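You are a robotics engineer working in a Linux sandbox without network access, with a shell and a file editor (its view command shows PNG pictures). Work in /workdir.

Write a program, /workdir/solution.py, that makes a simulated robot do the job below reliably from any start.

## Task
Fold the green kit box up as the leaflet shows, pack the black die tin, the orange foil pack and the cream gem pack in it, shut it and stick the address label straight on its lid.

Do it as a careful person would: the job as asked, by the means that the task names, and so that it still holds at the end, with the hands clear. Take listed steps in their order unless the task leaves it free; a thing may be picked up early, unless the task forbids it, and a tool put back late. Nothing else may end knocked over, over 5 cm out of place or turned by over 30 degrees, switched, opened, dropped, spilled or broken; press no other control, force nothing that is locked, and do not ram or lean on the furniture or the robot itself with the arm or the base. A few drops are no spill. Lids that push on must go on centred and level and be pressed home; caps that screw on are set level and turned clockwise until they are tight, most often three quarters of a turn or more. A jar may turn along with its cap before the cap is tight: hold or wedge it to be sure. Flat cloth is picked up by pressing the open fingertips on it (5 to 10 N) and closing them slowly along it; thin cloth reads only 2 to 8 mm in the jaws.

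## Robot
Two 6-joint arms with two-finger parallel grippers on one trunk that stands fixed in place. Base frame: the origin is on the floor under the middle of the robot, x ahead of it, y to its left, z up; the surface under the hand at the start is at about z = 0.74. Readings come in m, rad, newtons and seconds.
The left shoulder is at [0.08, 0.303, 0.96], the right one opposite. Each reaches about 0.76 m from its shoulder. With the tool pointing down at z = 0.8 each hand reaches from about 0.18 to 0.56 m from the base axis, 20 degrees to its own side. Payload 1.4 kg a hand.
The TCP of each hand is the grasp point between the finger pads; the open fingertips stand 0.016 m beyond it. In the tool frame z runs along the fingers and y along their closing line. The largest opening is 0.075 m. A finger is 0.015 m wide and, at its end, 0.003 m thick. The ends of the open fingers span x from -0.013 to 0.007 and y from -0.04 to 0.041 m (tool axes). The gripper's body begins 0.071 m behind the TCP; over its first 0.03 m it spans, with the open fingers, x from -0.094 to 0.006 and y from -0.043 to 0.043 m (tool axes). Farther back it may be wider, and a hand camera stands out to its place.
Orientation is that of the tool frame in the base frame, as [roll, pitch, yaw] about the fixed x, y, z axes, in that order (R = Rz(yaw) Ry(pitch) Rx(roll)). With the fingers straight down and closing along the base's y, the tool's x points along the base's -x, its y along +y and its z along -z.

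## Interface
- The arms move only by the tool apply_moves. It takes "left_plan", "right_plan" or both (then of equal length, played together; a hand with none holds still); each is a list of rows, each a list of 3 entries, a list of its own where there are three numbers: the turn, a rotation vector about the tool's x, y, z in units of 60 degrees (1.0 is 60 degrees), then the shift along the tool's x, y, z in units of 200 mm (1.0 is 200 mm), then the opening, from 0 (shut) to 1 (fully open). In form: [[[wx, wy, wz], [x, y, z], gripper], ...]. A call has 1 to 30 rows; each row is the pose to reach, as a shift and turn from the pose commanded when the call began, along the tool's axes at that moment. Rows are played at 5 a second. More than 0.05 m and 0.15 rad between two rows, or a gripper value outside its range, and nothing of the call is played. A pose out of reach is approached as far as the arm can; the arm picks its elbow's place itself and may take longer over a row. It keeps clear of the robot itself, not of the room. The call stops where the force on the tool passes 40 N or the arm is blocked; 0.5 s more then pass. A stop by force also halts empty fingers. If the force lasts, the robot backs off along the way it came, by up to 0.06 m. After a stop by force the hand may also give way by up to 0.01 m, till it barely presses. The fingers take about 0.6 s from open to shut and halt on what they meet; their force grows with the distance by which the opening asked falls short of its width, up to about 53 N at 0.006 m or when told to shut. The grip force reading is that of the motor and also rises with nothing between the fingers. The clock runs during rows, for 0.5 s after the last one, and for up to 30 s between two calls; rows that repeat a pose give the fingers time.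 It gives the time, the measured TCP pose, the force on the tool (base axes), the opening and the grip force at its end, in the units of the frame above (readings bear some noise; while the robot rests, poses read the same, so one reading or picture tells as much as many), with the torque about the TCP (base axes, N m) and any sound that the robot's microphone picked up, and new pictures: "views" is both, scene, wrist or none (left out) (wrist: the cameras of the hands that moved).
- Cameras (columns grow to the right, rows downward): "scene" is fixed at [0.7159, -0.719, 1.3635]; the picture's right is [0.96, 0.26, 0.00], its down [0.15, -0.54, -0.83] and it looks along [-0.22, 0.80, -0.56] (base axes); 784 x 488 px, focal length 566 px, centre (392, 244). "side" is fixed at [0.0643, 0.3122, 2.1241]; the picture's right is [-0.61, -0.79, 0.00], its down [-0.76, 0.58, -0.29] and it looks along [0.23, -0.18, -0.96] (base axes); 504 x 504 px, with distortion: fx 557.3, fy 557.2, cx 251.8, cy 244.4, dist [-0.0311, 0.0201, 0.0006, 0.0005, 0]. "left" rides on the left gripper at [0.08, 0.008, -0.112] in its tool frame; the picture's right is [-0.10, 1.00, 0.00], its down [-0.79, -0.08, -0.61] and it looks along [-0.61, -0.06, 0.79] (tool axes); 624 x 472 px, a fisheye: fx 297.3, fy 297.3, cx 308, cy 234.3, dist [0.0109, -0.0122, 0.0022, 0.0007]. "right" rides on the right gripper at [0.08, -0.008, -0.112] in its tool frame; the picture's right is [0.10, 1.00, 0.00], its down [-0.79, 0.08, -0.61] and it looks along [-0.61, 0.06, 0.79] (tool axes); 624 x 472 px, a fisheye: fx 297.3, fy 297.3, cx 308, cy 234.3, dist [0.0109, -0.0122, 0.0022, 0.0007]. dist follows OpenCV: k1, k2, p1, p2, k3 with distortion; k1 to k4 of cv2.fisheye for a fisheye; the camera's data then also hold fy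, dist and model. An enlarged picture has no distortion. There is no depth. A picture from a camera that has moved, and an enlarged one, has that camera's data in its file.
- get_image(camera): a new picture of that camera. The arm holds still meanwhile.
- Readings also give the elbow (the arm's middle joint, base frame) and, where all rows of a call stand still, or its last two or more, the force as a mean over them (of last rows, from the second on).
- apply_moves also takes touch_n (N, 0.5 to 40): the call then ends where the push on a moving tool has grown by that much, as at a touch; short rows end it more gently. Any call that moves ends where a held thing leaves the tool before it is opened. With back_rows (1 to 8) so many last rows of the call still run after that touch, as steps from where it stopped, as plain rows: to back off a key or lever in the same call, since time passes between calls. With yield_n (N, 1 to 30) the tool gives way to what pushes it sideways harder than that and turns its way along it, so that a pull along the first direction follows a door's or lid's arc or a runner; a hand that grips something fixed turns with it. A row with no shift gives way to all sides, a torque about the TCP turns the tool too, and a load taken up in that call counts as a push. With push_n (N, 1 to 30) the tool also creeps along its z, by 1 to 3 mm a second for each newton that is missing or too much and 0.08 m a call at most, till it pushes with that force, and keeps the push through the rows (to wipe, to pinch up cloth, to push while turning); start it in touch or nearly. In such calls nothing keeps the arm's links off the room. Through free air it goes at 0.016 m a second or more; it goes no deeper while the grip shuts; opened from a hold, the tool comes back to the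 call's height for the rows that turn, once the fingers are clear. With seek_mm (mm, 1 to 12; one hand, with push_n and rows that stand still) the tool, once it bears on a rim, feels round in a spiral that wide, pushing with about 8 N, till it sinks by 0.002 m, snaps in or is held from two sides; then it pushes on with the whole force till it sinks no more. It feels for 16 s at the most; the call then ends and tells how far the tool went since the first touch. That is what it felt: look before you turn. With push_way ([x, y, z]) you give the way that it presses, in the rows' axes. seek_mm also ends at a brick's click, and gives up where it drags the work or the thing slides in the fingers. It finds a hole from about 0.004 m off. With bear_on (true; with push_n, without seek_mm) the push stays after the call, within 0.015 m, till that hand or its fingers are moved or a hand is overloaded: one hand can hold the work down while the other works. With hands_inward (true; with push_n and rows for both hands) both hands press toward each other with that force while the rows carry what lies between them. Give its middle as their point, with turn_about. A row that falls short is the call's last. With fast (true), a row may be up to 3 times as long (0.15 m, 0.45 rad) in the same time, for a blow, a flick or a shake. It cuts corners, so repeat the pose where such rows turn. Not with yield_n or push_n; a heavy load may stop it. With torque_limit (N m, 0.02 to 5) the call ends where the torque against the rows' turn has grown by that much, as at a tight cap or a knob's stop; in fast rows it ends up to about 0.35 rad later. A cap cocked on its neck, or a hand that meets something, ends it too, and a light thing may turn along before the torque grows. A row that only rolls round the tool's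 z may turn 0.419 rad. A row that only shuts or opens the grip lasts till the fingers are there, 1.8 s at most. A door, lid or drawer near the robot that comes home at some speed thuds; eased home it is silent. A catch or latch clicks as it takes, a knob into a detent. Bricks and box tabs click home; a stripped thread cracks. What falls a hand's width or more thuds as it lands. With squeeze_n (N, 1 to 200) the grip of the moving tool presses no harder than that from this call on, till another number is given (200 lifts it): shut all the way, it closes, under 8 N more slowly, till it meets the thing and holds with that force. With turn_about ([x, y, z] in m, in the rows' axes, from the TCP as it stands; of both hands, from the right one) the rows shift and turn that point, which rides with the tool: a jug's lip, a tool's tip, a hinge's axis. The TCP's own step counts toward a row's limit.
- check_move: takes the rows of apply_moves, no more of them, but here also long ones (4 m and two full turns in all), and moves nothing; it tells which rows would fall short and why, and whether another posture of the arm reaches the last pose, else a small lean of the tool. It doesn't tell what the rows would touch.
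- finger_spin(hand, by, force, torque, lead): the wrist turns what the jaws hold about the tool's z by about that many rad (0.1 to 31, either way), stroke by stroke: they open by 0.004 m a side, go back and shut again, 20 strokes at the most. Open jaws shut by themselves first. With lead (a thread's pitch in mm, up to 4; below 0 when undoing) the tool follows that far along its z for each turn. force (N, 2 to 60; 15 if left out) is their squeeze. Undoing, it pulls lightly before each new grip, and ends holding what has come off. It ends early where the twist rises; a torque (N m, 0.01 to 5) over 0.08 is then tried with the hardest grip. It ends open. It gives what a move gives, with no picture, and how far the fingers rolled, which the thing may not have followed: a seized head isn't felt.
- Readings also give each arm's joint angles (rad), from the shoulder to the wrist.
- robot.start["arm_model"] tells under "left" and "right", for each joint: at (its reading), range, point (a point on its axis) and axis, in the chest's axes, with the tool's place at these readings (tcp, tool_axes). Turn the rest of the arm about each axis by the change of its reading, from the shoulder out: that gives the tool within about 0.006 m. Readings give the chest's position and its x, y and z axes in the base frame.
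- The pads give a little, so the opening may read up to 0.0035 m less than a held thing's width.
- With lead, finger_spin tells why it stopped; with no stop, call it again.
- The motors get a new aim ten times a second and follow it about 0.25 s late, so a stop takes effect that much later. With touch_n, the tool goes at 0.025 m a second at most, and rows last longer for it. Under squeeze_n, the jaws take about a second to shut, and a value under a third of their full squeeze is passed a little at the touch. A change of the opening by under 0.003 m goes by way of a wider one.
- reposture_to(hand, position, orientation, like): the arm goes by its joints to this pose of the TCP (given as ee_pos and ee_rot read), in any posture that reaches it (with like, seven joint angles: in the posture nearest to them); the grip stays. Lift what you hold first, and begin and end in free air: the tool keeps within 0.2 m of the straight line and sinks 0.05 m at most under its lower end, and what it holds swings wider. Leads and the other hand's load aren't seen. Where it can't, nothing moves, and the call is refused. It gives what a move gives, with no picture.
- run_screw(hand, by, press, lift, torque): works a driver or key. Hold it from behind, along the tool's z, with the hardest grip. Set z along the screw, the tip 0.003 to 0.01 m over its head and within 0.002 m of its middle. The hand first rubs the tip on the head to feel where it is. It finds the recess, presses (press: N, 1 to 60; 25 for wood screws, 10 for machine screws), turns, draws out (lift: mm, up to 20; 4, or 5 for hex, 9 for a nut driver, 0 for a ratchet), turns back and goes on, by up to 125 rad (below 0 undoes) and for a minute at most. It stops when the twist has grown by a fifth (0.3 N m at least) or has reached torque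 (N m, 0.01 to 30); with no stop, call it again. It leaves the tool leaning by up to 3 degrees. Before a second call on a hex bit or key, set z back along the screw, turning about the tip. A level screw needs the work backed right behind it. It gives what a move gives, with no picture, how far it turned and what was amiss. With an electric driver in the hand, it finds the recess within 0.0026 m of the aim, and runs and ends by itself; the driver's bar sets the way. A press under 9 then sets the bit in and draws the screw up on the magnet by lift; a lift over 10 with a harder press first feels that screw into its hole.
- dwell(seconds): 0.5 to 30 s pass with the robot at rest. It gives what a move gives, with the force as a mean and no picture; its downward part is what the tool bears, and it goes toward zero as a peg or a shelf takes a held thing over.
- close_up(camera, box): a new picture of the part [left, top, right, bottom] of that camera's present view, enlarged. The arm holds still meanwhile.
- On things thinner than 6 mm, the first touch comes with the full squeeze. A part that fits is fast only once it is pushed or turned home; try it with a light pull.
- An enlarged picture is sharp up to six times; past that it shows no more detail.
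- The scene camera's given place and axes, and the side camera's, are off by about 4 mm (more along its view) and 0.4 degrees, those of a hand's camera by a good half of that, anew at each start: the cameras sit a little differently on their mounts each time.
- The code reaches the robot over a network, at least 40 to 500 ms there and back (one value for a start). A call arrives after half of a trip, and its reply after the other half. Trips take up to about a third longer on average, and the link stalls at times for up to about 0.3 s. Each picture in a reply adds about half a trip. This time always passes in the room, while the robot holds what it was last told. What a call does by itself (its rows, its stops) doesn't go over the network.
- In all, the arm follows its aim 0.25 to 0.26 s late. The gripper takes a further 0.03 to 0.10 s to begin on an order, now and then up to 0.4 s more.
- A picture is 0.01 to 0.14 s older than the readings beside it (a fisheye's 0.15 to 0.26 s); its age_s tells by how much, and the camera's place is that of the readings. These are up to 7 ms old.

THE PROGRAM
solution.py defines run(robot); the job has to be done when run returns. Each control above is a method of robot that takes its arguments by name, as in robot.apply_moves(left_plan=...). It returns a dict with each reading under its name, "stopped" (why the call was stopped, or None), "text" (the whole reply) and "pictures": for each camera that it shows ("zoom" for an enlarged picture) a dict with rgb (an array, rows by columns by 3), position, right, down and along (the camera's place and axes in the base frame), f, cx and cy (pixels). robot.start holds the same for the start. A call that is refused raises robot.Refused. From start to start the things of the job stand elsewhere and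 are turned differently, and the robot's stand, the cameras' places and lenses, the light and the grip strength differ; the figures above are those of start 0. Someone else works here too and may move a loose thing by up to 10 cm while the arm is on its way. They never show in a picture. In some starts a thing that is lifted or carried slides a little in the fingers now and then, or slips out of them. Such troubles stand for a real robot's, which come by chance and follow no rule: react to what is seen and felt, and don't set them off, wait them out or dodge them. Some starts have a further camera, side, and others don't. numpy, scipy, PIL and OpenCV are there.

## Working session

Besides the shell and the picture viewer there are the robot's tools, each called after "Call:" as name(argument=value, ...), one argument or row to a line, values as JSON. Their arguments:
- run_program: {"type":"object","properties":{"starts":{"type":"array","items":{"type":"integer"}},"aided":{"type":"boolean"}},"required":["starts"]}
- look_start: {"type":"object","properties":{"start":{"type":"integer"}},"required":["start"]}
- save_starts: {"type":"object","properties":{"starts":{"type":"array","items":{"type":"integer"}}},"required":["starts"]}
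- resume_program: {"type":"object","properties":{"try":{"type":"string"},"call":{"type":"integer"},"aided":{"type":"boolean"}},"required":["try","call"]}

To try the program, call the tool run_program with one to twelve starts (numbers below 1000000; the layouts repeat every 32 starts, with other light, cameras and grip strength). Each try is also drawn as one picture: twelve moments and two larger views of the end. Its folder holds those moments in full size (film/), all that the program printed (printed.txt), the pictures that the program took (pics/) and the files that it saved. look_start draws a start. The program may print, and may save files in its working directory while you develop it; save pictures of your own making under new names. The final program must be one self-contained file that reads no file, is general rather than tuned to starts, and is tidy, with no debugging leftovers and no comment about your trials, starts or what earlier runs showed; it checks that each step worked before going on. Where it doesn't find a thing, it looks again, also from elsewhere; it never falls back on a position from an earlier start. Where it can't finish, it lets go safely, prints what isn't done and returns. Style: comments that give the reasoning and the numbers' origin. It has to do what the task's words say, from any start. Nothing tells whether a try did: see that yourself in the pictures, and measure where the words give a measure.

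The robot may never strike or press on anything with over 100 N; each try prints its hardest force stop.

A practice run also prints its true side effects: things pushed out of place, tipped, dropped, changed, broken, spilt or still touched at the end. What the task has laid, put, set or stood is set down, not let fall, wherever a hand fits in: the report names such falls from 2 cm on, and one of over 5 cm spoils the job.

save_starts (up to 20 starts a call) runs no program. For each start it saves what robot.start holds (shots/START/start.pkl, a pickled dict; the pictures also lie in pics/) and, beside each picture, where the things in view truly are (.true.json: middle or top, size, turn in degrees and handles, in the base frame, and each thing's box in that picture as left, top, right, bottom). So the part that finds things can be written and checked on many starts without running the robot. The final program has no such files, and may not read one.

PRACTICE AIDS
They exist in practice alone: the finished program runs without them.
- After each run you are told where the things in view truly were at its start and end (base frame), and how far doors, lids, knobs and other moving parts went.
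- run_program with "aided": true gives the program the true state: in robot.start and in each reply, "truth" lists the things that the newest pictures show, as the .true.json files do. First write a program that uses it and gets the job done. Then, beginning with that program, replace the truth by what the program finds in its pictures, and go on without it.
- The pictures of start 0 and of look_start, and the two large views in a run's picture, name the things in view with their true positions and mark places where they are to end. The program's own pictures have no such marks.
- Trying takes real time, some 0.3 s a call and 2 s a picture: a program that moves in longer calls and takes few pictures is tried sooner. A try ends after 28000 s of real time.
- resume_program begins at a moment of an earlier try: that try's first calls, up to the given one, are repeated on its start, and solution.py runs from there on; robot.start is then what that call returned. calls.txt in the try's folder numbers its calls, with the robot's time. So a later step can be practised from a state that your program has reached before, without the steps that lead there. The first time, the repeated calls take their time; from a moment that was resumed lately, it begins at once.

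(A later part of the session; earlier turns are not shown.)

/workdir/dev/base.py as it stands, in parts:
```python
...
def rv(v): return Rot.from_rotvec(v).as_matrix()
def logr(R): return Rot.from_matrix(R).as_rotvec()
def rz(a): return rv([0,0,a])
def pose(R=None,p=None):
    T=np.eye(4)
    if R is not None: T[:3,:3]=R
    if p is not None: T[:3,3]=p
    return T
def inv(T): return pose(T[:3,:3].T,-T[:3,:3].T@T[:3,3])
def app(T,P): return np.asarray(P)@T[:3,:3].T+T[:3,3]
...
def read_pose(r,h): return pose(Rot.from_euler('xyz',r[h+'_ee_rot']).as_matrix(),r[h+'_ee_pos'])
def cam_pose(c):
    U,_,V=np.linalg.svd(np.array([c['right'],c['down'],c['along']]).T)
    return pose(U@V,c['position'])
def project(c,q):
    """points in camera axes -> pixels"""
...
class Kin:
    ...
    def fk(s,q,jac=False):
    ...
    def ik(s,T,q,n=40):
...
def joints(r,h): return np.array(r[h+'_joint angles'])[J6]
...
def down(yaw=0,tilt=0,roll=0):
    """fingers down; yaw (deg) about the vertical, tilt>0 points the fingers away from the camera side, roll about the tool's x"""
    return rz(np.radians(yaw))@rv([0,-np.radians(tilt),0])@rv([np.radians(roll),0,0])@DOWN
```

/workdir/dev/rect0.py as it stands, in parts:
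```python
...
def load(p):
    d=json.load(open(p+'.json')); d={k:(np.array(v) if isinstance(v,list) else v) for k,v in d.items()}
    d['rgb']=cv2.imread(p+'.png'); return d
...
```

Call:
run_program(
  starts=[5],
)

```text
start 5: the program ran to its end; ended at 76 s after 54 calls; force stops 0; side effects: none; picture: runs/005_start5/film.png
truly, at the start (base frame, m): green kit box middle [0.387, 0.028, 0.741], turned -84.0 degrees; black die tin middle [0.506, 0.355, 0.757], turned -84.0 degrees; green kit box inside top [0.391, 0.028, 0.743], turned -84.0 degrees; orange foil pack middle [0.411, 0.351, 0.758], turned -87.0 degrees; cream gem pack middle [0.321, 0.347, 0.757], turned -91.0 degrees; address label middle [0.447, -0.397, 0.815], turned -86.0 degrees; label feeder middle [0.485, -0.394, 0.777], turned -86.0 degrees; green kit box left inner wall middle [0.365, 0.235, 0.741], turned to 0.0 degrees (shut 90.0, open 0.0); green kit box left wall top middle [0.369, 0.198, 0.741], turned to 0.0 degrees (shut 90.0, open 0.0); green kit box left outer wall middle [0.373, 0.16, 0.741], turned to 0.0 degrees (shut 90.0, open 0.0); green kit box left front ear middle [0.28, 0.14, 0.741], turned to -0.0 degrees (shut 90.0, open 0.0); kit goods board middle [0.411, 0.351, 0.744], turned -87.0 degrees; green kit box left back ear middle [0.469, 0.16, 0.741], turned to 0.0 degrees (shut 90.0, open 0.0); green kit box right inner wall middle [0.409, -0.179, 0.741], turned to 0.0 degrees (shut 90.0, open 0.0); green kit box front wall middle [0.292, 0.018, 0.741], turned to 0.0 degrees (shut 90.0, open 0.0); green kit box right wall top middle [0.405, -0.142, 0.741], turned to 0.0 degrees (shut 90.0, open 0.0)
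truly, at the end (base frame, m): green kit box middle [0.387, 0.028, 0.741], turned -84.0 degrees; black die tin middle [0.506, 0.355, 0.757], turned -84.0 degrees; green kit box inside top [0.391, 0.028, 0.743], turned -84.0 degrees; orange foil pack middle [0.411, 0.351, 0.758], turned -87.0 degrees; cream gem pack middle [0.321, 0.347, 0.757], turned -91.0 degrees; address label middle [0.447, -0.397, 0.815], turned -86.0 degrees; green kit box left front ear middle [0.28, 0.14, 0.741], turned to -0.0 degrees (shut 90.0, open 0.0); green kit box left inner wall middle [0.365, 0.235, 0.741], turned to 0.0 degrees (shut 90.0, open 0.0); green kit box left wall top middle [0.369, 0.198, 0.741], turned to 0.0 degrees (shut 90.0, open 0.0); green kit box right front ear middle [0.306, -0.104, 0.741], turned to -0.0 degrees (shut 90.0, open 0.0); green kit box left outer wall middle [0.373, 0.16, 0.741], turned to 0.0 degrees (shut 90.0, open 0.0); kit goods board middle [0.411, 0.351, 0.744], turned -87.0 degrees; green kit box right inner wall middle [0.409, -0.179, 0.741], turned to 0.0 degrees (shut 90.0, open 0.0); green kit box right wall top middle [0.405, -0.142, 0.741], turned to 0.0 degrees (shut 90.0, open 0.0); green kit box front wall middle [0.292, 0.018, 0.741], turned to 0.0 degrees (shut 90.0, open 0.0); green kit box right outer wall middle [0.401, -0.104, 0.741], turned to 0.0 degrees (shut 90.0, open 0.0)
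truly, parts that move: green kit box left inner wall turns from 90 (shut) to 0 (open) degrees: 0 at the start, 0 to 0 on the way, 0 at the end; green kit box left wall top turns from 90 (shut) to 0 (open) degrees: 0 at the start, 0 to 0 on the way, 0 at the end; green kit box left outer wall turns from 90 (shut) to 0 (open) degrees: 0 at the start, 0 to 0 on the way, 0 at the end; green kit box left front ear turns from 90 (shut) to 0 (open) degrees: -0 at the start, -0 to -0 on the way, -0 at the end; green kit box left back ear turns from 90 (shut) to 0 (open) degrees: 0 at the start, 0 to 0 on the way, 0 at the end; green kit box right inner wall turns from 90 (shut) to 0 (open) degrees: 0 at the start, 0 to 0 on the way, 0 at the end; green kit box front wall turns from 90 (shut) to 0 (open) degrees: 0 at the start, 0 to 0 on the way, 0 at the end; green kit box right wall top turns from 90 (shut) to 0 (open) degrees: 0 at the start, 0 to 0 on the way, 0 at the end
 None ik 0.0 err mm [-48.1 -64.6  -4.6] deg [  5.6456  -2.8801 -30.6712] dq [-0.0488 -0.393   0.6722 -0.4877  0.1129  0.4855] fk [0.7527 0.0038 0.4952] F [3.7, 2.8, -1.4] 3.0 2.8
right 56.0 None ik 0.0 err mm [-67.9 -26.5 -13.1] deg [  5.745   -2.4952 -30.6369] dq [ 0.0683 -0.2407  0.3769 -0.2437  0.0003  0.6021] fk [-0.2654  0.1785  0.2122] F [0.4, -0.1, -2.1] 3.6 2.2
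right 59.9 None ik 0.0 err mm [-103.3  -53.6  -15.8] deg [  6.188   -2.8051 -30.3051] dq [-0.0232 -0.3357  0.5526 -0.1031 -0.0609  0.549 ] fk [ 0.2139  0.2845 -0.2959] F [-3.0, -1.7, -0.4] 4.9 2.5
right 63.0 None ik 0.0092 err mm [-102.3  -55.8  -15.2] deg [  5.4592  -2.9038 -30.7513] dq [-0.1494 -0.7342  1.2378 -0.7369 -0.095   0.426 ] fk [-0.3373  0.307  -0.2319] F [-0.2, 1.6, 2.1] 4.4 2.2
right 67.1 None ik 0.0 err mm [-127.6  -47.2  -21.3] deg [  6.2421  -2.9168 -29.9596] dq [-0.1011 -0.6316  0.9035 -0.3664 -0.0748  0.4234] fk [0.3313 0.1801 0.3082] F [0.4, -0.1, -0.8] 5.1 2.5
right 70.1 None ik 0.0 err mm [-109.   -89.2  -13.5] deg [  5.6328  -2.4772 -30.8877] dq [-0.0892 -0.4304  0.7433 -0.2845  0.1017  0.4573] fk [0.7139 0.0024 0.155 ] F [-2.8, -3.0, 0.7] 3.1 1.9
right 72.6 None ik 0.0549 err mm [-111.5  -75.   -18. ] deg [  5.3708  -2.9091 -30.4735] dq [-0.1438 -0.8457  1.4186 -0.4889 -0.0528  0.3921] fk [-0.022   0.2697  0.0126] F [-2.4, -0.1, -1.4] 2.3 2.4
right 75.4 None ik 0.0 err mm [-165.1   44.4  -40.4] deg [  5.5238  -3.214  -30.8565] dq [-0.0655 -0.7478  0.7512 -0.0679 -0.0888  0.4754] fk [-0.0571  0.0198 -0.1128] F [2.6, 0.1, 2.2] 2.7 2.0
clock: 75.4
left_ee_pos: [0.1651, 0.2865, 0.9175]
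left_ee_rot: [-3.037, 0.03, -2.609]
left_wrist_force: [0.7, -0.4, 0.3]
left_ft_torque: [0.03, -0.02, 0.04]
left_width: 0.075
left_grip_force: 0.1
left_joint angles: [-0.161, -0.579, 0.0, 2.48, 1.175, 1.485, 0.374]
left_elbow: [-0.0631, 0.2801, 1.1811]
right_ee_pos: [0.1649, -0.2856, 0.9196]
right_ee_rot: [3.035, 0.028, 2.601]
right_wrist_force: [2.6, 0.1, 2.2]
right_ft_torque: [-0.13, 0.21, -0.11]
right_width: 0.075
right_grip_force: 0.0
right_joint angles: [-0.161, -0.581, 0.0, 2.475, 1.183, 1.482, 0.38]
right_elbow: [-0.0632, -0.2801, 1.1811]
right hand out of reach, approached as far as the arm can: row 6 (row 6: the arm would meet the robot's body; short by 0.012 m and 0.0 rad)
right joints allow a turn about the tool's z of: [0.0, 0.0]
chest position: [0.0001, 0.0, 0.96]
chest axes: [[1.0, 0.0, 0.0], [0.0, 1.0, 0.0], [0.0, 0.0, 1.0]]
dict_keys(['stopped', 'text', 'taken', 'pictures'])
```

```bash
cd /workdir; grep -v "^left_\|^right_\|^chest" runs/005_start5/printed.txt | cut -c1-220; python3 -c "
import pickle
s,log=pickle.load(open('runs/005_start5/log.pkl','rb'))
for h,T,r,p in log[:13]: print([l for l in r['text'].split('\n') if not l.startswith(('left_','right_','chest','clock'))])
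"
```

```text
/workdir/runs/005_start5
clock: 1.1
clock: 2.5
left 4.8 None ik 0.0565 err mm [-8.5 16.5 -0.6] deg [-0.321  -0.1708 -0.3782] dq [-0.0248 -0.1811  0.3579 -0.0039 -0.0037 -0.0318] fk [ 0.1415 -0.3567 -0.2204] F [-7.2, 3.3, -2.8] 3.4 2.2
left 6.7 None ik 0.0682 err mm [-58.1  84.3  -0.5] deg [-0.5592 -0.3071 19.2193] dq [-0.1243 -0.2174  0.3281  0.1556 -0.0044  0.2098] fk [ 0.3008  0.2115 -0.058 ] F [-5.5, 2.9, -2.8] 2.1 2.1
left 8.7 None ik 0.038 err mm [-56.4  84.2   0.6] deg [-0.4251 -0.2149 19.2774] dq [-0.1266 -0.3719  0.6631 -0.1606 -0.0047  0.2102] fk [ 0.1734  0.5561 -0.5765] F [-1.2, -0.1, 1.7] 2.1 2.1
left 11.4 None ik 0.0616 err mm [-42.   59.2  -1.7] deg [-0.3245 -0.2402 19.6869] dq [-0.0716 -0.3771  0.6872 -0.2731  0.0002  0.2718] fk [0.5175 0.0441 0.3276] F [4.8, -3.7, 0.0] 3.0 3.0
left 13.8 None ik 0.082 err mm [-36.5  72.3  -1.7] deg [-6.1078 -2.8909 30.4475] dq [-0.1271 -0.1755  0.2822  0.1518 -0.1075  0.3951] fk [ 0.0265 -0.0608  0.3364] F [-4.9, 3.7, -1.1] 2.7 2.3
left 16.4 None ik 0.0 err mm [-48.4  65.9  -6.4] deg [-5.1707 -2.8621 30.6572] dq [-0.0488 -0.3904  0.675  -0.4871  0.1159  0.4855] fk [ 0.2703 -0.1149  0.4641] F [2.5, -1.5, -0.4] 3.3 2.8
left 19.2 None ik 0.0 err mm [-67.2  26.2 -14.3] deg [-5.7686 -2.4332 30.9233] dq [ 0.0642 -0.237   0.3773 -0.2489 -0.0017  0.6051] fk [0.1254 0.1509 0.1148] F [-0.2, 0.9, -2.6] 3.4 3.3
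left 23.0 None ik 0.0 err mm [-102.4   55.5  -18.4] deg [-5.9813 -2.6364 29.863 ] dq [-0.0283 -0.3352  0.5614 -0.1156 -0.0589  0.536 ] fk [ 0.4493 -0.1482  0.2044] F [-2.6, 3.4, -0.2] 4.2 2.4
left 26.1 None ik 0.0094 err mm [-102.5   55.   -17.3] deg [-5.3323 -2.905  30.6447] dq [-0.1464 -0.7322  1.2413 -0.7439 -0.091   0.4261] fk [0.2072 0.1248 0.1558] F [-3.0, 0.6, 0.2] 3.7 2.2
left 30.1 None ik 0.0 err mm [-125.5   47.7  -21.7] deg [-6.1974 -3.0818 30.072 ] dq [-0.1051 -0.6259  0.9011 -0.3687 -0.0737  0.4255] fk [-0.2238  0.2013  0.0338] F [2.4, 0.6, -1.4] 4.7 2.3
left 33.1 None ik 0.0 err mm [-108.9   89.6  -15.8] deg [-5.774  -2.3826 30.5576] dq [-0.0912 -0.4257  0.75   -0.2951  0.0977  0.4504] fk [-0.2362  0.1747 -0.2749] F [-2.7, 1.7, 0.3] 3.4 2.0
left 35.6 None ik 0.0565 err mm [-108.7   77.9  -18.3] deg [-5.476  -3.1812 30.5145] dq [-0.1538 -0.8481  1.4259 -0.4959 -0.0527  0.3802] fk [ 0.24   -0.5191  0.1006] F [-1.0, 0.8, -1.7] 2.8 2.5
left 38.5 None ik 0.0 err mm [-164.1  -43.2  -42.3] deg [-5.3196 -3.3154 30.4505] dq [-0.0666 -0.7431  0.7545 -0.0781 -0.0858  0.4694] fk [ 0.1538 -0.1549  0.3257] F [1.7, 0.2, 1.7] 3.5 2.0
right 41.5 None ik 0.0549 err mm [ -9.3 -16.4   0.2] deg [0.2055 0.1152 0.3202] dq [-0.0248 -0.1697  0.3356  0.0101 -0.0038 -0.0309] fk [ 0.1148 -0.0479 -0.6318] F [-6.0, -2.8, -2.7] 3.8 2.5
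right 43.3 None ik 0.0682 err mm [-58.2 -84.   -1.7] deg [  0.4099  -0.4518 -19.2769] dq [-0.1223 -0.2192  0.3361  0.1506 -0.0014  0.2137] fk [ 0.0622 -0.0925  0.0019] F [-3.5, -2.1, -2.2] 1.9 2.0
right 45.4 None ik 0.038 err mm [-57.1 -83.   -0.3] deg [  0.5231  -0.431  -19.2763] dq [-0.1206 -0.3777  0.6731 -0.1707 -0.0037  0.2152] fk [0.1189 0.75   0.2177] F [-0.7, -0.7, 1.3] 2.1 2.1
right 48.0 None ik 0.0596 err mm [-42.5 -59.7  -2.6] deg [  0.3314  -0.2319 -19.6296] dq [-0.0715 -0.3738  0.6841 -0.2653  0.0002  0.2707] fk [-0.1082 -0.4415 -0.1602] F [0.0, 0.5, 0.0] 3.3 2.6
right 50.5 None ik 0.0802 err mm [-37.3 -72.2  -0.9] deg [  6.1218  -2.8394 -30.5164] dq [-0.1271 -0.1711  0.2681  0.1586 -0.1096  0.3993] fk [0.2566 0.1494 0.3682] F [-4.6, -4.1, -0.7] 2.8 1.9
right 53.1 None ik 0.0 err mm [-48.1 -64.6  -4.6] deg [  5.6456  -2.8801 -30.6712] dq [-0.0488 -0.393   0.6722 -0.4877  0.1129  0.4855] fk [0.7527 0.0038 0.4952] F [3.7, 2.8, -1.4] 3.0 2.8
right 56.0 None ik 0.0 err mm [-67.9 -26.5 -13.1] deg [  5.745   -2.4952 -30.6369] dq [ 0.0683 -0.2407  0.3769 -0.2437  0.0003  0.6021] fk [-0.2654  0.1785  0.2122] F [0.4, -0.1, -2.1] 3.6 2.2
right 59.9 None ik 0.0 err mm [-103.3  -53.6  -15.8] deg [  6.188   -2.8051 -30.3051] dq [-0.0232 -0.3357  0.5526 -0.1031 -0.0609  0.549 ] fk [ 0.2139  0.2845 -0.2959] F [-3.0, -1.7, -0.4] 4.9 2.5
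right 63.0 None ik 0.0092 err mm [-102.3  -55.8  -15.2] deg [  5.4592  -2.9038 -30.7513] dq [-0.1494 -0.7342  1.2378 -0.7369 -0.095   0.426 ] fk [-0.3373  0.307  -0.2319] F [-0.2, 1.6, 2.1] 4.4 2.2
right 67.1 None ik 0.0 err mm [-127.6  -47.2  -21.3] deg [  6.2421  -2.9168 -29.9596] dq [-0.1011 -0.6316  0.9035 -0.3664 -0.0748  0.4234] fk [0.3313 0.1801 0.3082] F [0.4, -0.1, -0.8] 5.1 2.5
right 70.1 None ik 0.0 err mm [-109.   -89.2  -13.5] deg [  5.6328  -2.4772 -30.8877] dq [-0.0892 -0.4304  0.7433 -0.2845  0.1017  0.4573] fk [0.7139 0.0024 0.155 ] F [-2.8, -3.0, 0.7] 3.1 1.9
right 72.6 None ik 0.0549 err mm [-111.5  -75.   -18. ] deg [  5.3708  -2.9091 -30.4735] dq [-0.1438 -0.8457  1.4186 -0.4889 -0.0528  0.3921] fk [-0.022   0.2697  0.0126] F [-2.4, -0.1, -1.4] 2.3 2.4
right 75.4 None ik 0.0 err mm [-165.1   44.4  -40.4] deg [  5.5238  -3.214  -30.8565] dq [-0.0655 -0.7478  0.7512 -0.0679 -0.0888  0.4754] fk [-0.0571  0.0198 -0.1128] F [2.6, 0.1, 2.2] 2.7 2.0
clock: 75.4
right hand out of reach, approached as far as the arm can: row 6 (row 6: the arm would meet the robot's body; short by 0.012 m and 0.0 rad)
right joints allow a turn about the tool's z of: [0.0, 0.0]
dict_keys(['stopped', 'text', 'taken', 'pictures'])
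['left hand out of reach, approached as far as the arm can: row 7 (row 7: joint 4 at its end (1 is at the shoulder); short by 0.019 m and 0.0 rad)', "left joints allow a turn about the tool's z of: [0.175, -1.571]"]
['left hand out of reach, approached as far as the arm can: row 1 (row 1: joint 4 at its end (1 is at the shoulder); short by 0.026 m and 0.105 rad)', "left joints allow a turn about the tool's z of: [2.443, -1.571]"]
["left joints allow a turn about the tool's z of: [2.443, -1.571]"]
["left joints allow a turn about the tool's z of: [2.094, -2.094]"]
['left hand out of reach, approached as far as the arm can: row 4 (row 4: joint 4 at its end (1 is at the shoulder); short by 0.007 m and 0.105 rad)', "left joints allow a turn about the tool's z of: [1.745, -2.443]"]
["left joints allow a turn about the tool's z of: [1.571, -2.443]"]
["left joints allow a turn about the tool's z of: [1.222, -3.142]"]
["left joints allow a turn about the tool's z of: [2.618, -1.571]"]
["left joints allow a turn about the tool's z of: [2.094, -2.094]"]
["left joints allow a turn about the tool's z of: [3.84, -0.524]"]
["left joints allow a turn about the tool's z of: [3.142, -1.222]"]
["left joints allow a turn about the tool's z of: [2.967, -1.222]"]
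["left hand out of reach, approached as far as the arm can: row 6 (row 6: the arm would meet the robot's body; short by 0.015 m and 0.0 rad)", "left joints allow a turn about the tool's z of: [0.0, 0.0]"]
```

```bash
cd /workdir; cat > /tmp/ws.py <<'EOF'
import sys; sys.path.insert(0,'/workdir/dev')
from base import *
s=pickle.load(open('shots/5/start.pkl','rb'))
K=Kin(s['arm_model']['left'],np.array(s['chest position']))
print(K.fk(np.array([0,0,np.pi/2,np.pi/2,np.pi/2,0]),True))
for sh in range(3):
  s=pickle.load(open(f'shots/{sh}/start.pkl','rb'))
  for h in ('left','right'):
    K2=Kin(s['arm_model'][h],np.array(s['chest position']))
    T,J,P=K2.fk(np.array([0,0,np.pi/2,np.pi/2,np.pi/2,0]),True); print(T[:3,3],J[3:].T.round(3).ravel())
for tilt in (-30,-15,0,15,30,45,60,80):
    out=f'tilt {tilt}: '
    for z in (0.755,0.8,0.85,0.9,0.95,1.0):
        ok=[]
        q=K.q0
        for r in np.arange(0.1,0.8,0.01):
            q,e=K.ik(pose(down(0,tilt),[0.06+r,0.3,z]),q)
            if e<1e-3: ok.append(r)
        out+=f' z{z}: {min(ok):.2f}-{max(ok):.2f}' if ok else ' none'
    print(out)
ims=[cv2.imread(f'runs/005_start5/pics/{i:03d}_left.png') for i in (4,8,10,14,16,24)]
cv2.imwrite('/tmp/a.png',np.vstack([np.hstack(ims[:3]),np.hstack(ims[3:])]))
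EOF
ls runs/005_start5/pics | head -20; python3 /tmp/ws.py
```

```text
000_left.json
000_left.png
000_right.json
000_right.png
000_scene.json
000_scene.png
000_side.json
000_side.png
004_left.json
004_left.png
007_left.json
007_left.png
009_left.json
009_left.png
012_left.json
012_left.png
014_left.json
014_left.png
017_left.json
017_left.png
(array([[-1.    , -0.    ,  0.    ,  0.2811],
       [-0.    ,  1.    ,  0.    ,  0.3   ],
       [-0.    ,  0.    , -1.    ,  1.0437],
       [ 0.    ,  0.    ,  0.    ,  1.    ]]), array([[-0.    ,  0.0837, -0.1802, -0.2403,  0.    ,  0.    ],
       [-0.221 , -0.    ,  0.    ,  0.    ,  0.1663, -0.044 ],
       [-0.    , -0.201 , -0.201 ,  0.044 , -0.    , -0.    ],
       [ 0.    ,  0.0001,  0.0001,  0.0001,  1.    , -0.    ],
       [ 0.    ,  1.    ,  1.    ,  1.    , -0.0001, -0.0001],
       [-1.    ,  0.    ,  0.    ,  0.    ,  0.    ,  1.    ]]), array([[0.0601, 0.3   , 0.9191],
       [0.0801, 0.3   , 0.96  ],
       [0.0801, 0.3   , 1.224 ],
       [0.3251, 0.3   , 1.284 ],
       [0.3646, 0.3   , 1.21  ],
       [0.3251, 0.3   , 1.1747]]))
[0.281  0.3002 1.0437] [ 0.  0. -1. -0.  1.  0. -0.  1.  0. -0.  1. -0.  1.  0. -0.  0.  0.  1.]
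[ 0.281  -0.2998  1.0438] [ 0.  0.  1.  0.  1.  0.  0.  1.  0.  0.  1.  0. -1.  0. -0.  0.  0. -1.]
[0.281  0.3002 1.0437] [ 0.  0. -1. -0.  1.  0. -0.  1. -0. -0.  1. -0.  1.  0.  0. -0.  0.  1.]
[ 0.281  -0.2999  1.0437] [ 0.  0.  1.  0.  1.  0.  0.  1. -0.  0.  1. -0. -1.  0.  0. -0. -0. -1.]
[0.2807 0.2999 1.0439] [ 0.  0. -1.  0.  1.  0.  0.  1.  0.  0.  1.  0.  1. -0.  0. -0. -0.  1.]
[ 0.2808 -0.3001  1.0439] [ 0.  0.  1. -0.  1.  0. -0.  1. -0. -0.  1. -0. -1. -0. -0.  0. -0. -1.]
tilt -30:  z0.755: 0.10-0.35 z0.8: 0.10-0.34 z0.85: 0.10-0.31 z0.9: 0.10-0.26 z0.95: 0.10-0.17 none
tilt -15:  z0.755: 0.10-0.42 z0.8: 0.10-0.42 z0.85: 0.10-0.40 z0.9: 0.10-0.36 z0.95: 0.10-0.30 none
tilt 0:  z0.755: 0.10-0.49 z0.8: 0.10-0.48 z0.85: 0.10-0.47 z0.9: 0.10-0.45 z0.95: 0.10-0.41 z1.0: 0.10-0.35
tilt 15:  z0.755: 0.12-0.55 z0.8: 0.10-0.55 z0.85: 0.10-0.53 z0.9: 0.10-0.52 z0.95: 0.10-0.50 z1.0: 0.10-0.46
tilt 30:  z0.755: 0.19-0.61 z0.8: 0.15-0.61 z0.85: 0.10-0.60 z0.9: 0.10-0.59 z0.95: 0.10-0.57 z1.0: 0.10-0.54
tilt 45:  z0.755: 0.25-0.67 z0.8: 0.24-0.67 z0.85: 0.14-0.66 z0.9: 0.11-0.65 z0.95: 0.10-0.63 z1.0: 0.10-0.61
tilt 60:  none z0.8: 0.30-0.72 none none z0.95: 0.16-0.70 z1.0: 0.11-0.68
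tilt 80:  none z0.8: 0.48-0.76 z0.85: 0.41-0.76 none none none[ WARN:0@11.926] global loadsave.cpp:275 findDecoder imread_('runs/005_start5/pics/008_left.png'): can't open/read file: check file path/integrity
[ WARN:0@11.926] global loadsave.cpp:275 findDecoder imread_('runs/005_start5/pics/010_left.png'): can't open/read file: check file path/integrity
[ WARN:0@11.934] global loadsave.cpp:275 findDecoder imread_('runs/005_start5/pics/016_left.png'): can't open/read file: check file path/integrity
Traceback (most recent call last):
  File "/tmp/ws.py", line 22, in <module>
    cv2.imwrite('/tmp/a.png',np.vstack([np.hstack(ims[:3]),np.hstack(ims[3:])]))
                                        ~~~~~~~~~^^^^^^^^^
ValueError: all the input arrays must have same number of dimensions, but the array at index 0 has 3 dimension(s) and the array at index 1 has 1 dimension(s)
```

View /tmp/a.png

```text
The path /tmp/a.png does not exist. Please provide a valid path.
```

```bash
cd /workdir; cat > dev/mont.py <<'EOF'
import sys, cv2, numpy as np
def mont(ims,cols,w,out='/tmp/a.png',labels=None):
    ims=[cv2.imread(i) if isinstance(i,str) else i for i in ims]
    ims=[cv2.resize(i,(w,int(i.shape[0]*w/i.shape[1])),interpolation=cv2.INTER_AREA if i.shape[1]>w else cv2.INTER_CUBIC) for i in ims]
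    if labels:
        for i,l in zip(ims,labels): cv2.putText(i,str(l),(4,16),0,0.55,(0,255,255),2)
    h=max(i.shape[0] for i in ims); rows=(len(ims)+cols-1)//cols
    W=np.zeros((rows*h,cols*w,3),np.uint8)
    for k,i in enumerate(ims): W[k//cols*h:k//cols*h+i.shape[0],k%cols*w:(k%cols+1)*w]=i
    cv2.imwrite(out,W)
if __name__=='__main__':
    fs=sys.argv[3:]
    mont(fs,int(sys.argv[1]),int(sys.argv[2]),labels=[f.split('/')[-1][:-4] for f in fs])
EOF
python3 dev/mont.py 3 520 $(ls runs/005_start5/pics/*_left.png | sed -n '2p;4p;5p;7p;9p;12p')
```

```text
(no output)
```

View /tmp/a.png

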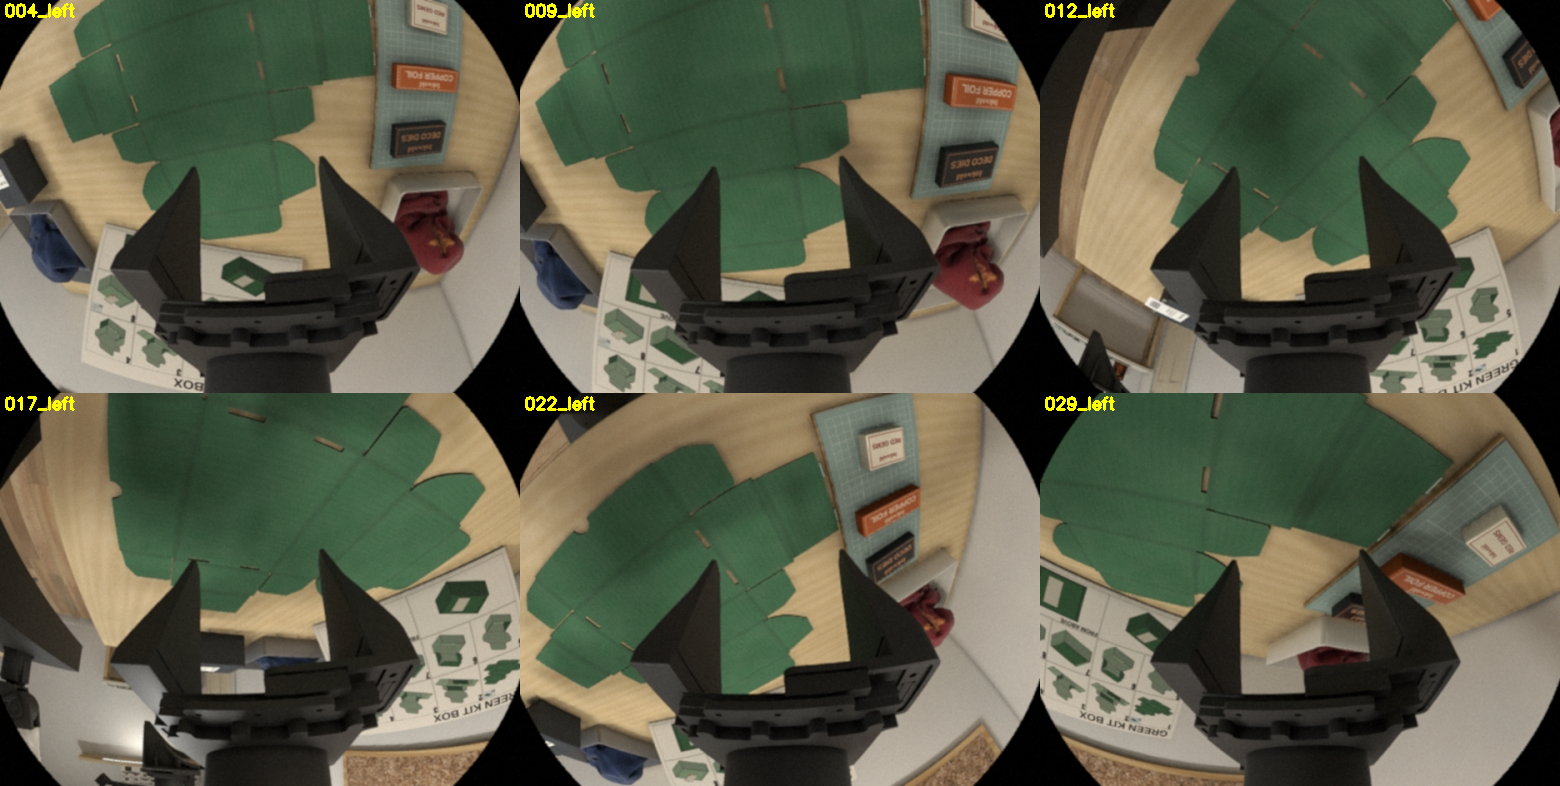

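```bash
cd /workdir; cat > dev/fit0.py <<'EOF'
import sys; sys.path.insert(0,'/workdir/dev')
from base import *
from scipy.optimize import least_squares
from scipy.ndimage import map_coordinates
import glob
HALF=np.array([(10.5,-130.7),(95.8,-130.7),(95.8,-128.5),(127.5,-126),(152.5,-111.5),(152.5,-69),(149,-65),(96,-65),
 (98.4,-61.5),(105,-63),(168.3,-63),(168.3,-58.5),(241.7,-55.5),(241.7,-43),(241.7,-21),(241.7,21),(241.7,43),(241.7,55.5),(168.3,58.5),(168.3,63),(152,63),(149,65),(152.5,69),(152.5,111.5),(127.5,126),(95.8,128.5),
 (88,130.5),(100,133),(112,140),(124,150.5),(136,164),(147.5,180),(147.5,220),(88,241),(88,249),(83,249),(83,292),(80,302),(73,309),(63,312),(0,312)],float)
SEG=[(0,1),(2,3),(3,4),(4,5),(10,11),(11,12),(12,13),(14,15),(16,17),(17,18),(18,19),(19,20),(22,23),(23,24),(27,28),(28,29),(29,30),(30,31),(31,32),(32,33),(35,36),(36,37),(37,38),(38,39),(39,40)]
SEG+=[(9,10)]
def samples(H,step=3.0):
    out=[]
    for a,b in SEG:
        L=np.linalg.norm(HALF[b]-HALF[a]); n=max(1,int(L/step))
        for t in (np.arange(n)+.5)/n:
            if (a,b)==(9,10) and t<0.8: continue
            for sx in (1,-1): out.append((a,b,t,sx))
    return np.array(out)
S=samples(HALF)
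def pts(H):
    a=H[S[:,0].astype(int)]; b=H[S[:,1].astype(int)]; t=S[:,2:3]
    p=a+(b-a)*t; d=(b-a)/np.linalg.norm(b-a,axis=1)[:,None]; n=np.c_[d[:,1],-d[:,0]]
    p=p*np.c_[S[:,3],np.ones(len(S))]; n=n*np.c_[S[:,3],np.ones(len(S))]
    return p/1000,n
def model(H,T):  # T camera in box frame (z=0 table)
    p,n=pts(H); face=((T[:2,3]-p)*n).sum(1)>0
    P=np.c_[p,np.where(face,0,0.003)]
    return P,np.c_[n,0*n[:,0]]
def measure(c,T,H,rng):
    P,N=model(H,T); Ti=inv(T); q=app(Ti,P); uv=project(c,q)
    t=project(c,app(Ti,P+0.001*np.c_[-N[:,1],N[:,0],N[:,2]]))-uv; t/=np.linalg.norm(t,axis=1)[:,None]
    n=np.c_[t[:,1],-t[:,0]]; n*=np.sign((n*(project(c,app(Ti,P+0.001*N))-uv)).sum(1))[:,None]
    s=np.arange(-rng-4,rng+4.01,0.5); xy=uv[:,None]+s[None,:,None]*n[:,None]
    im=c['lin']; h,w=im.shape[:2]
    pr=np.stack([map_coordinates(im[...,k],[xy[...,1],xy[...,0]],order=1,mode='nearest') for k in range(3)],-1)
    g=pr[:,2:,0]-pr[:,:-2,0]; g=g[:,7:-7]; ins=pr[:,:-16]; outs=pr[:,16:]
    ok=(ins[...,1]>1.2*ins[...,0])&(outs[...,0]>outs[...,1]*0.98)&(outs[...,0]>1.8*ins[...,0])
    sc=np.where(ok,g,0); k=sc.argmax(1); i=np.arange(len(k)); good=(sc[i,k]>3)&(k>0)&(k<g.shape[1]-1)&(q[:,2]>0)&(uv[:,0]>5)&(uv[:,0]<w-5)&(uv[:,1]>5)&(uv[:,1]<h-5)
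    k=np.clip(k,1,g.shape[1]-2); a,b,d=g[i,k-1],g[i,k],g[i,k+1]; off=np.clip(0.5*(a-d)/np.minimum(a-2*b+d,-1e-6),-1,1)
    m=uv+n*(s[8:-8][k]+0.5*off)[:,None]
    return good,m,n
def dT(x): return pose(rv(x[:3]),x[3:6])
def fit(c,T,H,rngs=(25,15,8,4,2)):
    for rng in rngs:
        good,m,n=measure(c,T,H,rng); P,N=model(H,T); P=P[good]; m=m[good]; n=n[good]
        f=lambda x: np.r_[((project(c,app(inv(T@dT(x)),P))-m)*n).sum(1),x[:3]*10,x[3:]*30]
        r=least_squares(f,np.zeros(6),loss='soft_l1' if rng>8 else 'cauchy',f_scale=max(0.4,rng/10)); T=T@dT(r.x)
    return T,good.sum(),np.median(np.abs(r.fun))
if __name__=='__main__':
    s,log=pickle.load(open('runs/005_start5/log.pkl','rb'))
    B=pose(rz(np.radians(-84)),[0.387,0.028,0.740])
    H=HALF.copy(); V=[]
    for h,Tc,r,p in log:
        c=p['pictures'][h]; c['lin']=c['rgb'].astype(np.float32)
        T0=inv(B)@cam_pose(c); T,n,e=fit(c,T0,H)
        V.append([h,r,c,T0,T,n,e])
    for it in range(3):
        U=[v for v in V if v[5]>120 and v[6]<0.6]
        M=[measure(v[2],v[4],H,2) for v in U]
        def f(x):
            Hh=H+x[:H.size].reshape(-1,2); out=[(Hh-HALF).ravel()*0.3,[(Hh[10,0]+Hh[11,0]+Hh[18,0]+Hh[19,0]-4*167.4)*20]]
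            for j,(v,(g,m,n)) in enumerate(zip(U,M)):
                T=v[4]@dT(x[H.size+6*j:H.size+6*j+6]*0.001); P,N=model(Hh,v[4])
                out.append(((project(v[2],app(inv(T),P[g]))-m[g])*n[g]).sum(1))
            return np.concatenate(out)
        r=least_squares(f,np.zeros(H.size+6*len(U)),loss='cauchy',f_scale=0.4,max_nfev=8)
        H=H+r.x[:H.size].reshape(-1,2); print('med',np.median(np.abs(r.fun)),len(U))
        for v in V: v[4],v[5],v[6]=fit(v[2],v[4],H,(4,2))
    print(H.round(1).tolist())
    for h,r,c,T0,T,n,e in V:
        Tt=read_pose(r,h); X=inv(Tt)@cam_pose(c); tr=B@T@inv(X); D=inv(Tt)@tr
        print(h,n,round(e,2),'tcp err world mm',((tr-Tt)[:3,3]*1000).round(1),'tool rot deg',np.degrees(logr(D[:3,:3])).round(1),'q',joints(r,h).round(2))
    pickle.dump((B,H,V),open('/tmp/fit0.pkl','wb'))
EOF
time python3 dev/fit0.py
```

```text
med 0.11767501031366401 26
med 0.1046224326034552 26
med 0.10391478219831796 26
[[10.5, -130.9], [95.8, -130.8], [95.8, -128.9], [127.9, -126.6], [152.6, -112.9], [152.5, -69.0], [149.0, -65.0], [96.0, -65.0], [98.4, -61.5], [105.0, -63.7], [168.4, -63.1], [168.4, -59.2], [241.2, -56.0], [241.5, -43.0], [241.2, -21.0], [241.2, 21.0], [241.4, 43.0], [241.0, 55.3], [168.2, 58.3], [168.3, 62.3], [152.0, 62.4], [149.0, 65.0], [152.4, 69.0], [152.3, 112.1], [127.3, 125.7], [95.8, 128.5], [88.0, 130.5], [99.7, 135.8], [110.9, 141.4], [123.5, 152.0], [135.9, 167.0], [146.8, 183.7], [146.8, 221.8], [88.2, 242.5], [88.0, 249.0], [82.1, 249.0], [82.2, 292.1], [78.6, 302.5], [71.4, 308.8], [62.7, 312.0], [0.0, 312.1]]
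left 360 0.09 tcp err world mm [-0.5  2.3  2.6] tool rot deg [ 0.3  1.2 -1. ] q [0.41 0.83 0.77 1.53 1.57 0.4 ]
left 363 0.1 tcp err world mm [-0.2  3.7  2.7] tool rot deg [ 0.2  1.2 -1.2] q [0.41 0.84 0.76 1.53 1.57 0.4 ]
left 324 0.11 tcp err world mm [-1.   3.3  2.5] tool rot deg [ 0.2  1.2 -1.1] q [0.41 0.83 1.1  1.21 1.57 0.4 ]
left 351 0.1 tcp err world mm [-1.5  3.4  0.5] tool rot deg [ 0.6  1.2 -1. ] q [ 0.65  0.7   1.2   1.23  1.57 -0.05]
left 335 0.09 tcp err world mm [0.2 3.3 0.4] tool rot deg [ 1.   0.8 -1.2] q [ 0.73  0.95  0.8   1.53  1.63 -0.3 ]
left 339 0.13 tcp err world mm [-3.5  5.6 -1.3] tool rot deg [ 0.9  1.  -1. ] q [ 0.62  0.35  1.99  0.38  1.42 -0.39]
left 273 0.11 tcp err world mm [-2.5  7.5 -1.1] tool rot deg [ 1.5  0.5 -1. ] q [ 0.89  0.23  1.94  0.86  1.57 -0.84]
left 413 0.12 tcp err world mm [-1.3  3.5  0.7] tool rot deg [ 0.2  1.  -0.7] q [0.66 0.36 1.83 1.02 1.95 0.43]
left 319 0.11 tcp err world mm [-0.9  3.5  3.8] tool rot deg [ 0.7  0.6 -1.5] q [ 0.24  0.24  2.02  0.79  1.08 -0.  ]
left 269 0.1 tcp err world mm [-1.   3.6  2.2] tool rot deg [-0.8  0.9 -1.2] q [ 0.19 -0.07  2.33  0.79  1.5   1.51]
left 219 0.12 tcp err world mm [-2.2  4.2  0.2] tool rot deg [-0.2  1.2 -0.6] q [0.36 0.29 2.22 0.26 1.86 0.87]
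left 383 0.13 tcp err world mm [-1.6  2.7  2.7] tool rot deg [-0.2  1.1 -1. ] q [0.28 0.17 1.84 1.04 1.52 0.81]
left 388 0.09 tcp err world mm [-0.8 -0.5  2.3] tool rot deg [ 1.   0.9 -1.2] q [-0.16 -0.58  2.48  1.17  1.48  0.37]
right 372 0.09 tcp err world mm [-0.3  4.9 -0.6] tool rot deg [-2.1 -1.4 -1.4] q [0.41 0.84 0.76 1.55 1.57 0.4 ]
right 371 0.09 tcp err world mm [ 0.4  3.4 -0.7] tool rot deg [-2.1 -1.4 -1.1] q [0.41 0.83 0.77 1.53 1.57 0.4 ]
right 311 0.11 tcp err world mm [ 0.3  3.6 -0.5] tool rot deg [-2.1 -1.4 -1.2] q [0.41 0.82 1.11 1.2  1.57 0.4 ]
right 355 0.11 tcp err world mm [-1.9  6.4 -2.1] tool rot deg [-1.3 -2.2 -1.3] q [ 0.65  0.7   1.22  1.23  1.57 -0.05]
right 342 0.1 tcp err world mm [-2.2  7.7 -3.9] tool rot deg [-0.8 -2.7 -1.1] q [ 0.73  0.95  0.8   1.53  1.63 -0.3 ]
right 379 0.1 tcp err world mm [-3.1  5.9  2.5] tool rot deg [-0.3 -2.3 -1.8] q [ 0.62  0.35  1.99  0.37  1.41 -0.39]
right 393 0.1 tcp err world mm [-6.6  8.1 -1.1] tool rot deg [ 0.5 -2.3 -1.4] q [ 0.89  0.23  1.94  0.87  1.57 -0.84]
right 420 0.1 tcp err world mm [-2.3  6.5 -3.2] tool rot deg [-2.3 -1.4 -0.6] q [0.66 0.36 1.82 1.03 1.94 0.44]
right 410 0.1 tcp err world mm [-0.9  4.1  1.5] tool rot deg [-1.4 -2.2 -2.6] q [ 0.24  0.24  2.02  0.8   1.08 -0.  ]
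right 242 0.09 tcp err world mm [-1.4  1.7  1.4] tool rot deg [-2.5  1.  -1.5] q [ 0.19 -0.07  2.33  0.79  1.5   1.5 ]
right 245 0.09 tcp err world mm [-1.3  2.1  2.9] tool rot deg [-2.4 -0.3 -0.6] q [0.36 0.28 2.22 0.27 1.86 0.87]
right 350 0.09 tcp err world mm [-0.9  3.6  0.8] tool rot deg [-2.5 -0.6 -1.5] q [0.29 0.16 1.84 1.05 1.52 0.82]
right 455 0.08 tcp err world mm [ 1.   1.1 -1.2] tool rot deg [-2.4 -1.9 -1.4] q [-0.16 -0.58  2.48  1.18  1.48  0.38]
real	0m20.813s
user	0m24.134s
sys	0m0.613s
```

```bash
cd /workdir; cat > dev/fit1.py <<'EOF'
import sys; sys.path.insert(0,'/workdir/dev')
from base import *
from scipy.optimize import least_squares
def dT(x): return pose(rv(x[:3]),x[3:6])
B,H,V=pickle.load(open('/tmp/fit0.pkl','rb'))
s,log=pickle.load(open('runs/005_start5/log.pkl','rb'))
K={h:Kin(s['arm_model'][h],np.array(s['chest position'])) for h in ('left','right')}
def grav(k,q):
    T,J,P=k.fk(q,True); A=J[3:].T
    pts=[(P[1]+P[2])/2,P[2],(P[2]+P[3])/2,P[3],P[4],P[5],app(T,[-0.03,0,-0.09])]; m=[0.6,0.6,0.5,0.45,0.4,0.4,0.6]; first=[1,1,2,2,3,4,5]
    tau=np.zeros(6)
    for p,mm,f in zip(pts,m,first):
        for j in range(f+1): tau[j]+=A[j]@np.cross(p-P[j],[0,0,-9.81*mm])
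    return tau
for mode in ('off','off+g','off+g+sign','off+base','all'):
    def f(x,show=False):
        out=[]; Bb=B@pose(rz(x[0]),[x[1],x[2],0])
        for h,r,c,T0,T,n,e in V:
            y=x[3:].reshape(2,-1)[0 if h=='left' else 1]; q=joints(r,h); Tt=read_pose(r,h); X=inv(Tt)@cam_pose(c)
            tau=grav(K[h],q); dq=y[:6]+(y[12:18]*tau if 'g' in mode or mode=='all' else 0)+(y[18:24]*np.tanh(tau/0.1) if 'sign' in mode or mode=='all' else 0)
            P=K[h].fk(q+dq)@inv(K[h].fk(q))@Tt
            if 'base' in mode or mode=='all': P=pose(None,K[h].pt[0])@dT(y[24:30])@pose(None,-K[h].pt[0])@P
            D=inv(P)@Bb@T@inv(dT(y[6:12]))@inv(X)
            out.append(np.r_[P[:3,:3]@D[:3,3]*1000,np.degrees(logr(D[:3,:3]))*5])
        if show: return np.array(out)
        pr=np.tile(np.r_[[0.03]*6,[0.003]*3,[0.002]*3,[0.005]*6,[0.005]*6,[0.005]*3,[0.003]*3],2)
        return np.r_[np.ravel(out),x[3:]/pr*0.5,x[0]/0.005*0.5,x[1:3]/0.0004*0.5]
    r=least_squares(f,np.zeros(63)); o=f(r.x,True)
    print(mode,'rms mm',o[:,:3].std(0),'deg',o[:,3:].std(0)/5,r.x[:3])
    for y in r.x[3:].reshape(2,-1): print('  off',np.degrees(y[:6]).round(2),'cam',np.degrees(y[6:9]).round(2),(y[9:12]*1000).round(1),'g',np.degrees(y[12:18]).round(2),'s',np.degrees(y[18:24]).round(2),'base',np.degrees(y[24:27]).round(2),(y[27:]*1000).round(1))
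    if mode=='off+g+sign': print(o.round(1))
print([grav(K[v[0]],joints(v[1],v[0])).round(1) for v in V[:13]])
EOF
time python3 dev/fit1.py
```

```text
off rms mm [0.6235 0.6738 0.895 ] deg [0.1683 0.1645 0.1186] [ 0.0156 -0.0028  0.0028]
  off [-1.36  0.03  0.4   0.53 -0.59  0.61] cam [ 0.09 -0.14 -0.1 ] [-0.8  2.4 -1.8] g [-0.  0. -0. -0. -0. -0.] s [-0. -0. -0.  0.  0. -0.] base [ 0.  0. -0.] [-0.  0. -0.]
  off [ 0.29 -0.53  0.91 -2.4  -1.28 -1.83] cam [-0.15  0.2   0.1 ] [0.9 1.3 0.8] g [0. 0. 0. 0. 0. 0.] s [0. 0. 0. 0. 0. 0.] base [0. 0. 0.] [0. 0. 0.]
off+g rms mm [0.5207 0.6812 0.8481] deg [0.1574 0.1067 0.1211] [ 0.0145 -0.0025  0.0022]
  off [-1.28 -0.34 -0.07  0.6  -0.61  0.62] cam [ 0.09 -0.12 -0.08] [-0.8  1.9 -1.1] g [-0.    0.03  0.08  0.47 -0.21 -0.04] s [ 0. -0. -0. -0. -0.  0.] base [0. 0. 0.] [-0. -0. -0.]
  off [ 0.3  -1.32  0.4  -2.28 -1.35 -1.76] cam [-0.17  0.14  0.05] [0.8 0.7 1.7] g [0.   0.06 0.12 0.37 0.28 0.05] s [0. 0. 0. 0. 0. 0.] base [0. 0. 0.] [0. 0. 0.]
off+g+sign rms mm [0.5008 0.6544 0.8194] deg [0.1518 0.0997 0.1187] [ 0.0143 -0.0025  0.0022]
  off [-1.3  -0.35  0.29  0.56 -0.58  0.59] cam [ 0.09 -0.14 -0.1 ] [-0.9  2.  -1.1] g [-0.    0.03  0.01  0.27  0.08 -0.01] s [-0.   -0.01  0.01  0.14 -0.09 -0.11] base [-0. -0. -0.] [ 0. -0.  0.]
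  off [ 0.27 -1.36  0.98 -2.32 -1.33 -1.78] cam [-0.16  0.16  0.07] [1.  0.6 1.8] g [0.   0.06 0.   0.12 0.01 0.02] s [-0.   -0.04  0.03  0.2   0.08  0.15] base [0. 0. 0.] [0. 0. 0.]
[[-0.1 -1.   1.1 -0.1 -0.6  0.5]
 [ 0.1  0.3  1.2 -0.6 -0.5 -0.9]
 [-0.2 -0.2  1.  -0.6 -0.2 -0.1]
 [-0.1 -0.8 -0.9 -1.1  0.4  0.2]
 [ 0.6 -0.4 -0.6  0.1  0.8 -1. ]
 [ 0.1 -0.2 -1.4 -0.5  0.6  1.1]
 [ 0.1  0.9 -2.1  1.2  0.4  0.4]
 [-0.2  0.5 -0.1 -0.3 -0.4 -0.1]
 [ 0.8  0.6  0.5 -0.5 -0.7 -0.3]
 [-0.2  0.2  0.4 -0.7  0.9 -0.3]
 [ 0.3  0.5 -0.3  1.3  0.5  0.5]
 [-0.5 -0.2  0.7 -0.6 -0.3  0.5]
 [ 0.1  0.2  0.4  2.5 -0.6 -0.4]
 [-1.1  0.5  0.2 -0.3 -0.4 -0.4]
 [-0.3 -1.   0.  -0.2 -0.3  1.1]
 [-0.  -0.5  0.2 -0.1 -0.5  0.4]
 [-0.5 -0.1 -0.8  0.5 -0.4  0.1]
 [-1.3 -0.3 -0.5  0.7 -0.6  0.3]
 [-0.2  0.1 -0.8  0.2  0.2 -0.6]
 [-1.2  0.5 -0.4  0.2  0.6 -0.6]
 [-0.4  0.3 -0.5 -0.3 -0.4 -0.5]
 [ 0.2 -0.3  0.2 -0.2  0.1 -0.9]
 [ 0.4 -0.8  0.2  0.1  0.5  0.1]
 [ 0.4 -1.2 -0.  -0.4  0.3  0.9]
 [ 0.   0.2  0.3  0.1  0.3 -0.6]
 [ 0.1 -2.   1.6 -0.8  0.4  0.8]]
off+base rms mm [0.4798 0.5216 0.3296] deg [0.1018 0.1396 0.0934] [ 0.0065 -0.      0.0001]
  off [-0.63  0.36  0.5   0.66 -1.34  0.82] cam [-0.04 -0.01 -0.01] [-0.1  2.4 -1.7] g [-0.  0.  0.  0. -0.  0.] s [-0.  0.  0. -0. -0. -0.] base [ 0.39 -0.72  0.02] [ 2.   1.4 -0.7]
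  off [-0.1  -0.31  0.53 -2.39 -1.6  -1.68] cam [-0.05  0.11  0.05] [0.8 1.3 1.3] g [ 0.  0. -0. -0. -0. -0.] s [ 0. -0.  0.  0.  0.  0.] base [-0.24 -0.1  -0.  ] [-6.7 -2.4  0.4]
all rms mm [0.299  0.4756 0.3172] deg [0.0632 0.0558 0.0969] [ 0.0064 -0.      0.0001]
  off [-0.63  0.12  0.12  0.69 -1.36  0.8 ] cam [-0.03 -0.01 -0.01] [-0.2  1.9 -1. ] g [ 0.    0.02  0.06  0.22  0.07 -0.02] s [ 0.    0.    0.    0.17  0.07 -0.17] base [ 0.34 -0.82  0.02] [ 2.4  1.3 -0.8]
  off [-0.1  -0.65  0.45 -2.27 -1.58 -1.69] cam [-0.07  0.11  0.04] [1.  0.8 2. ] g [-0.    0.04  0.    0.16 -0.03  0.  ] s [ 0.   -0.02  0.01  0.2   0.09  0.02] base [-0.13 -0.24 -0.  ] [-6.1 -2.1 -0.2]
[array([ 0. , 11.4,  5.2,  0.1,  0. , -0. ]), array([ 0. , 11.4,  5.2,  0.1,  0. , -0. ]), array([ 0. , 11.4,  5.3,  0.1,  0. , -0. ]), array([ 0. , 10.7,  5.3,  0.1, -0. ,  0. ]), array([ 0. , 11.9,  5. , -0.1, -0.1,  0. ]), array([0. , 8.1, 5.2, 0.7, 0.1, 0. ]), array([ 0. ,  7.1,  5.1,  0.3, -0.1,  0. ]), array([ 0. ,  7.8,  4.8, -0. , -0.2,  0. ]), array([ 0. ,  6.9,  4.9,  0.2,  0.3, -0. ]), array([ 0. ,  4.4,  5. ,  0.3,  0.1, -0. ]), array([ 0. ,  7. ,  4.6,  0.7, -0.1, -0. ]), array([ 0. ,  6.7,  5.4,  0.3,  0.1, -0. ]), array([ 0. ,  0.8,  5.4,  0.2,  0.1, -0. ])]
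real	0m35.061s
user	0m36.882s
sys	0m0.106s
```

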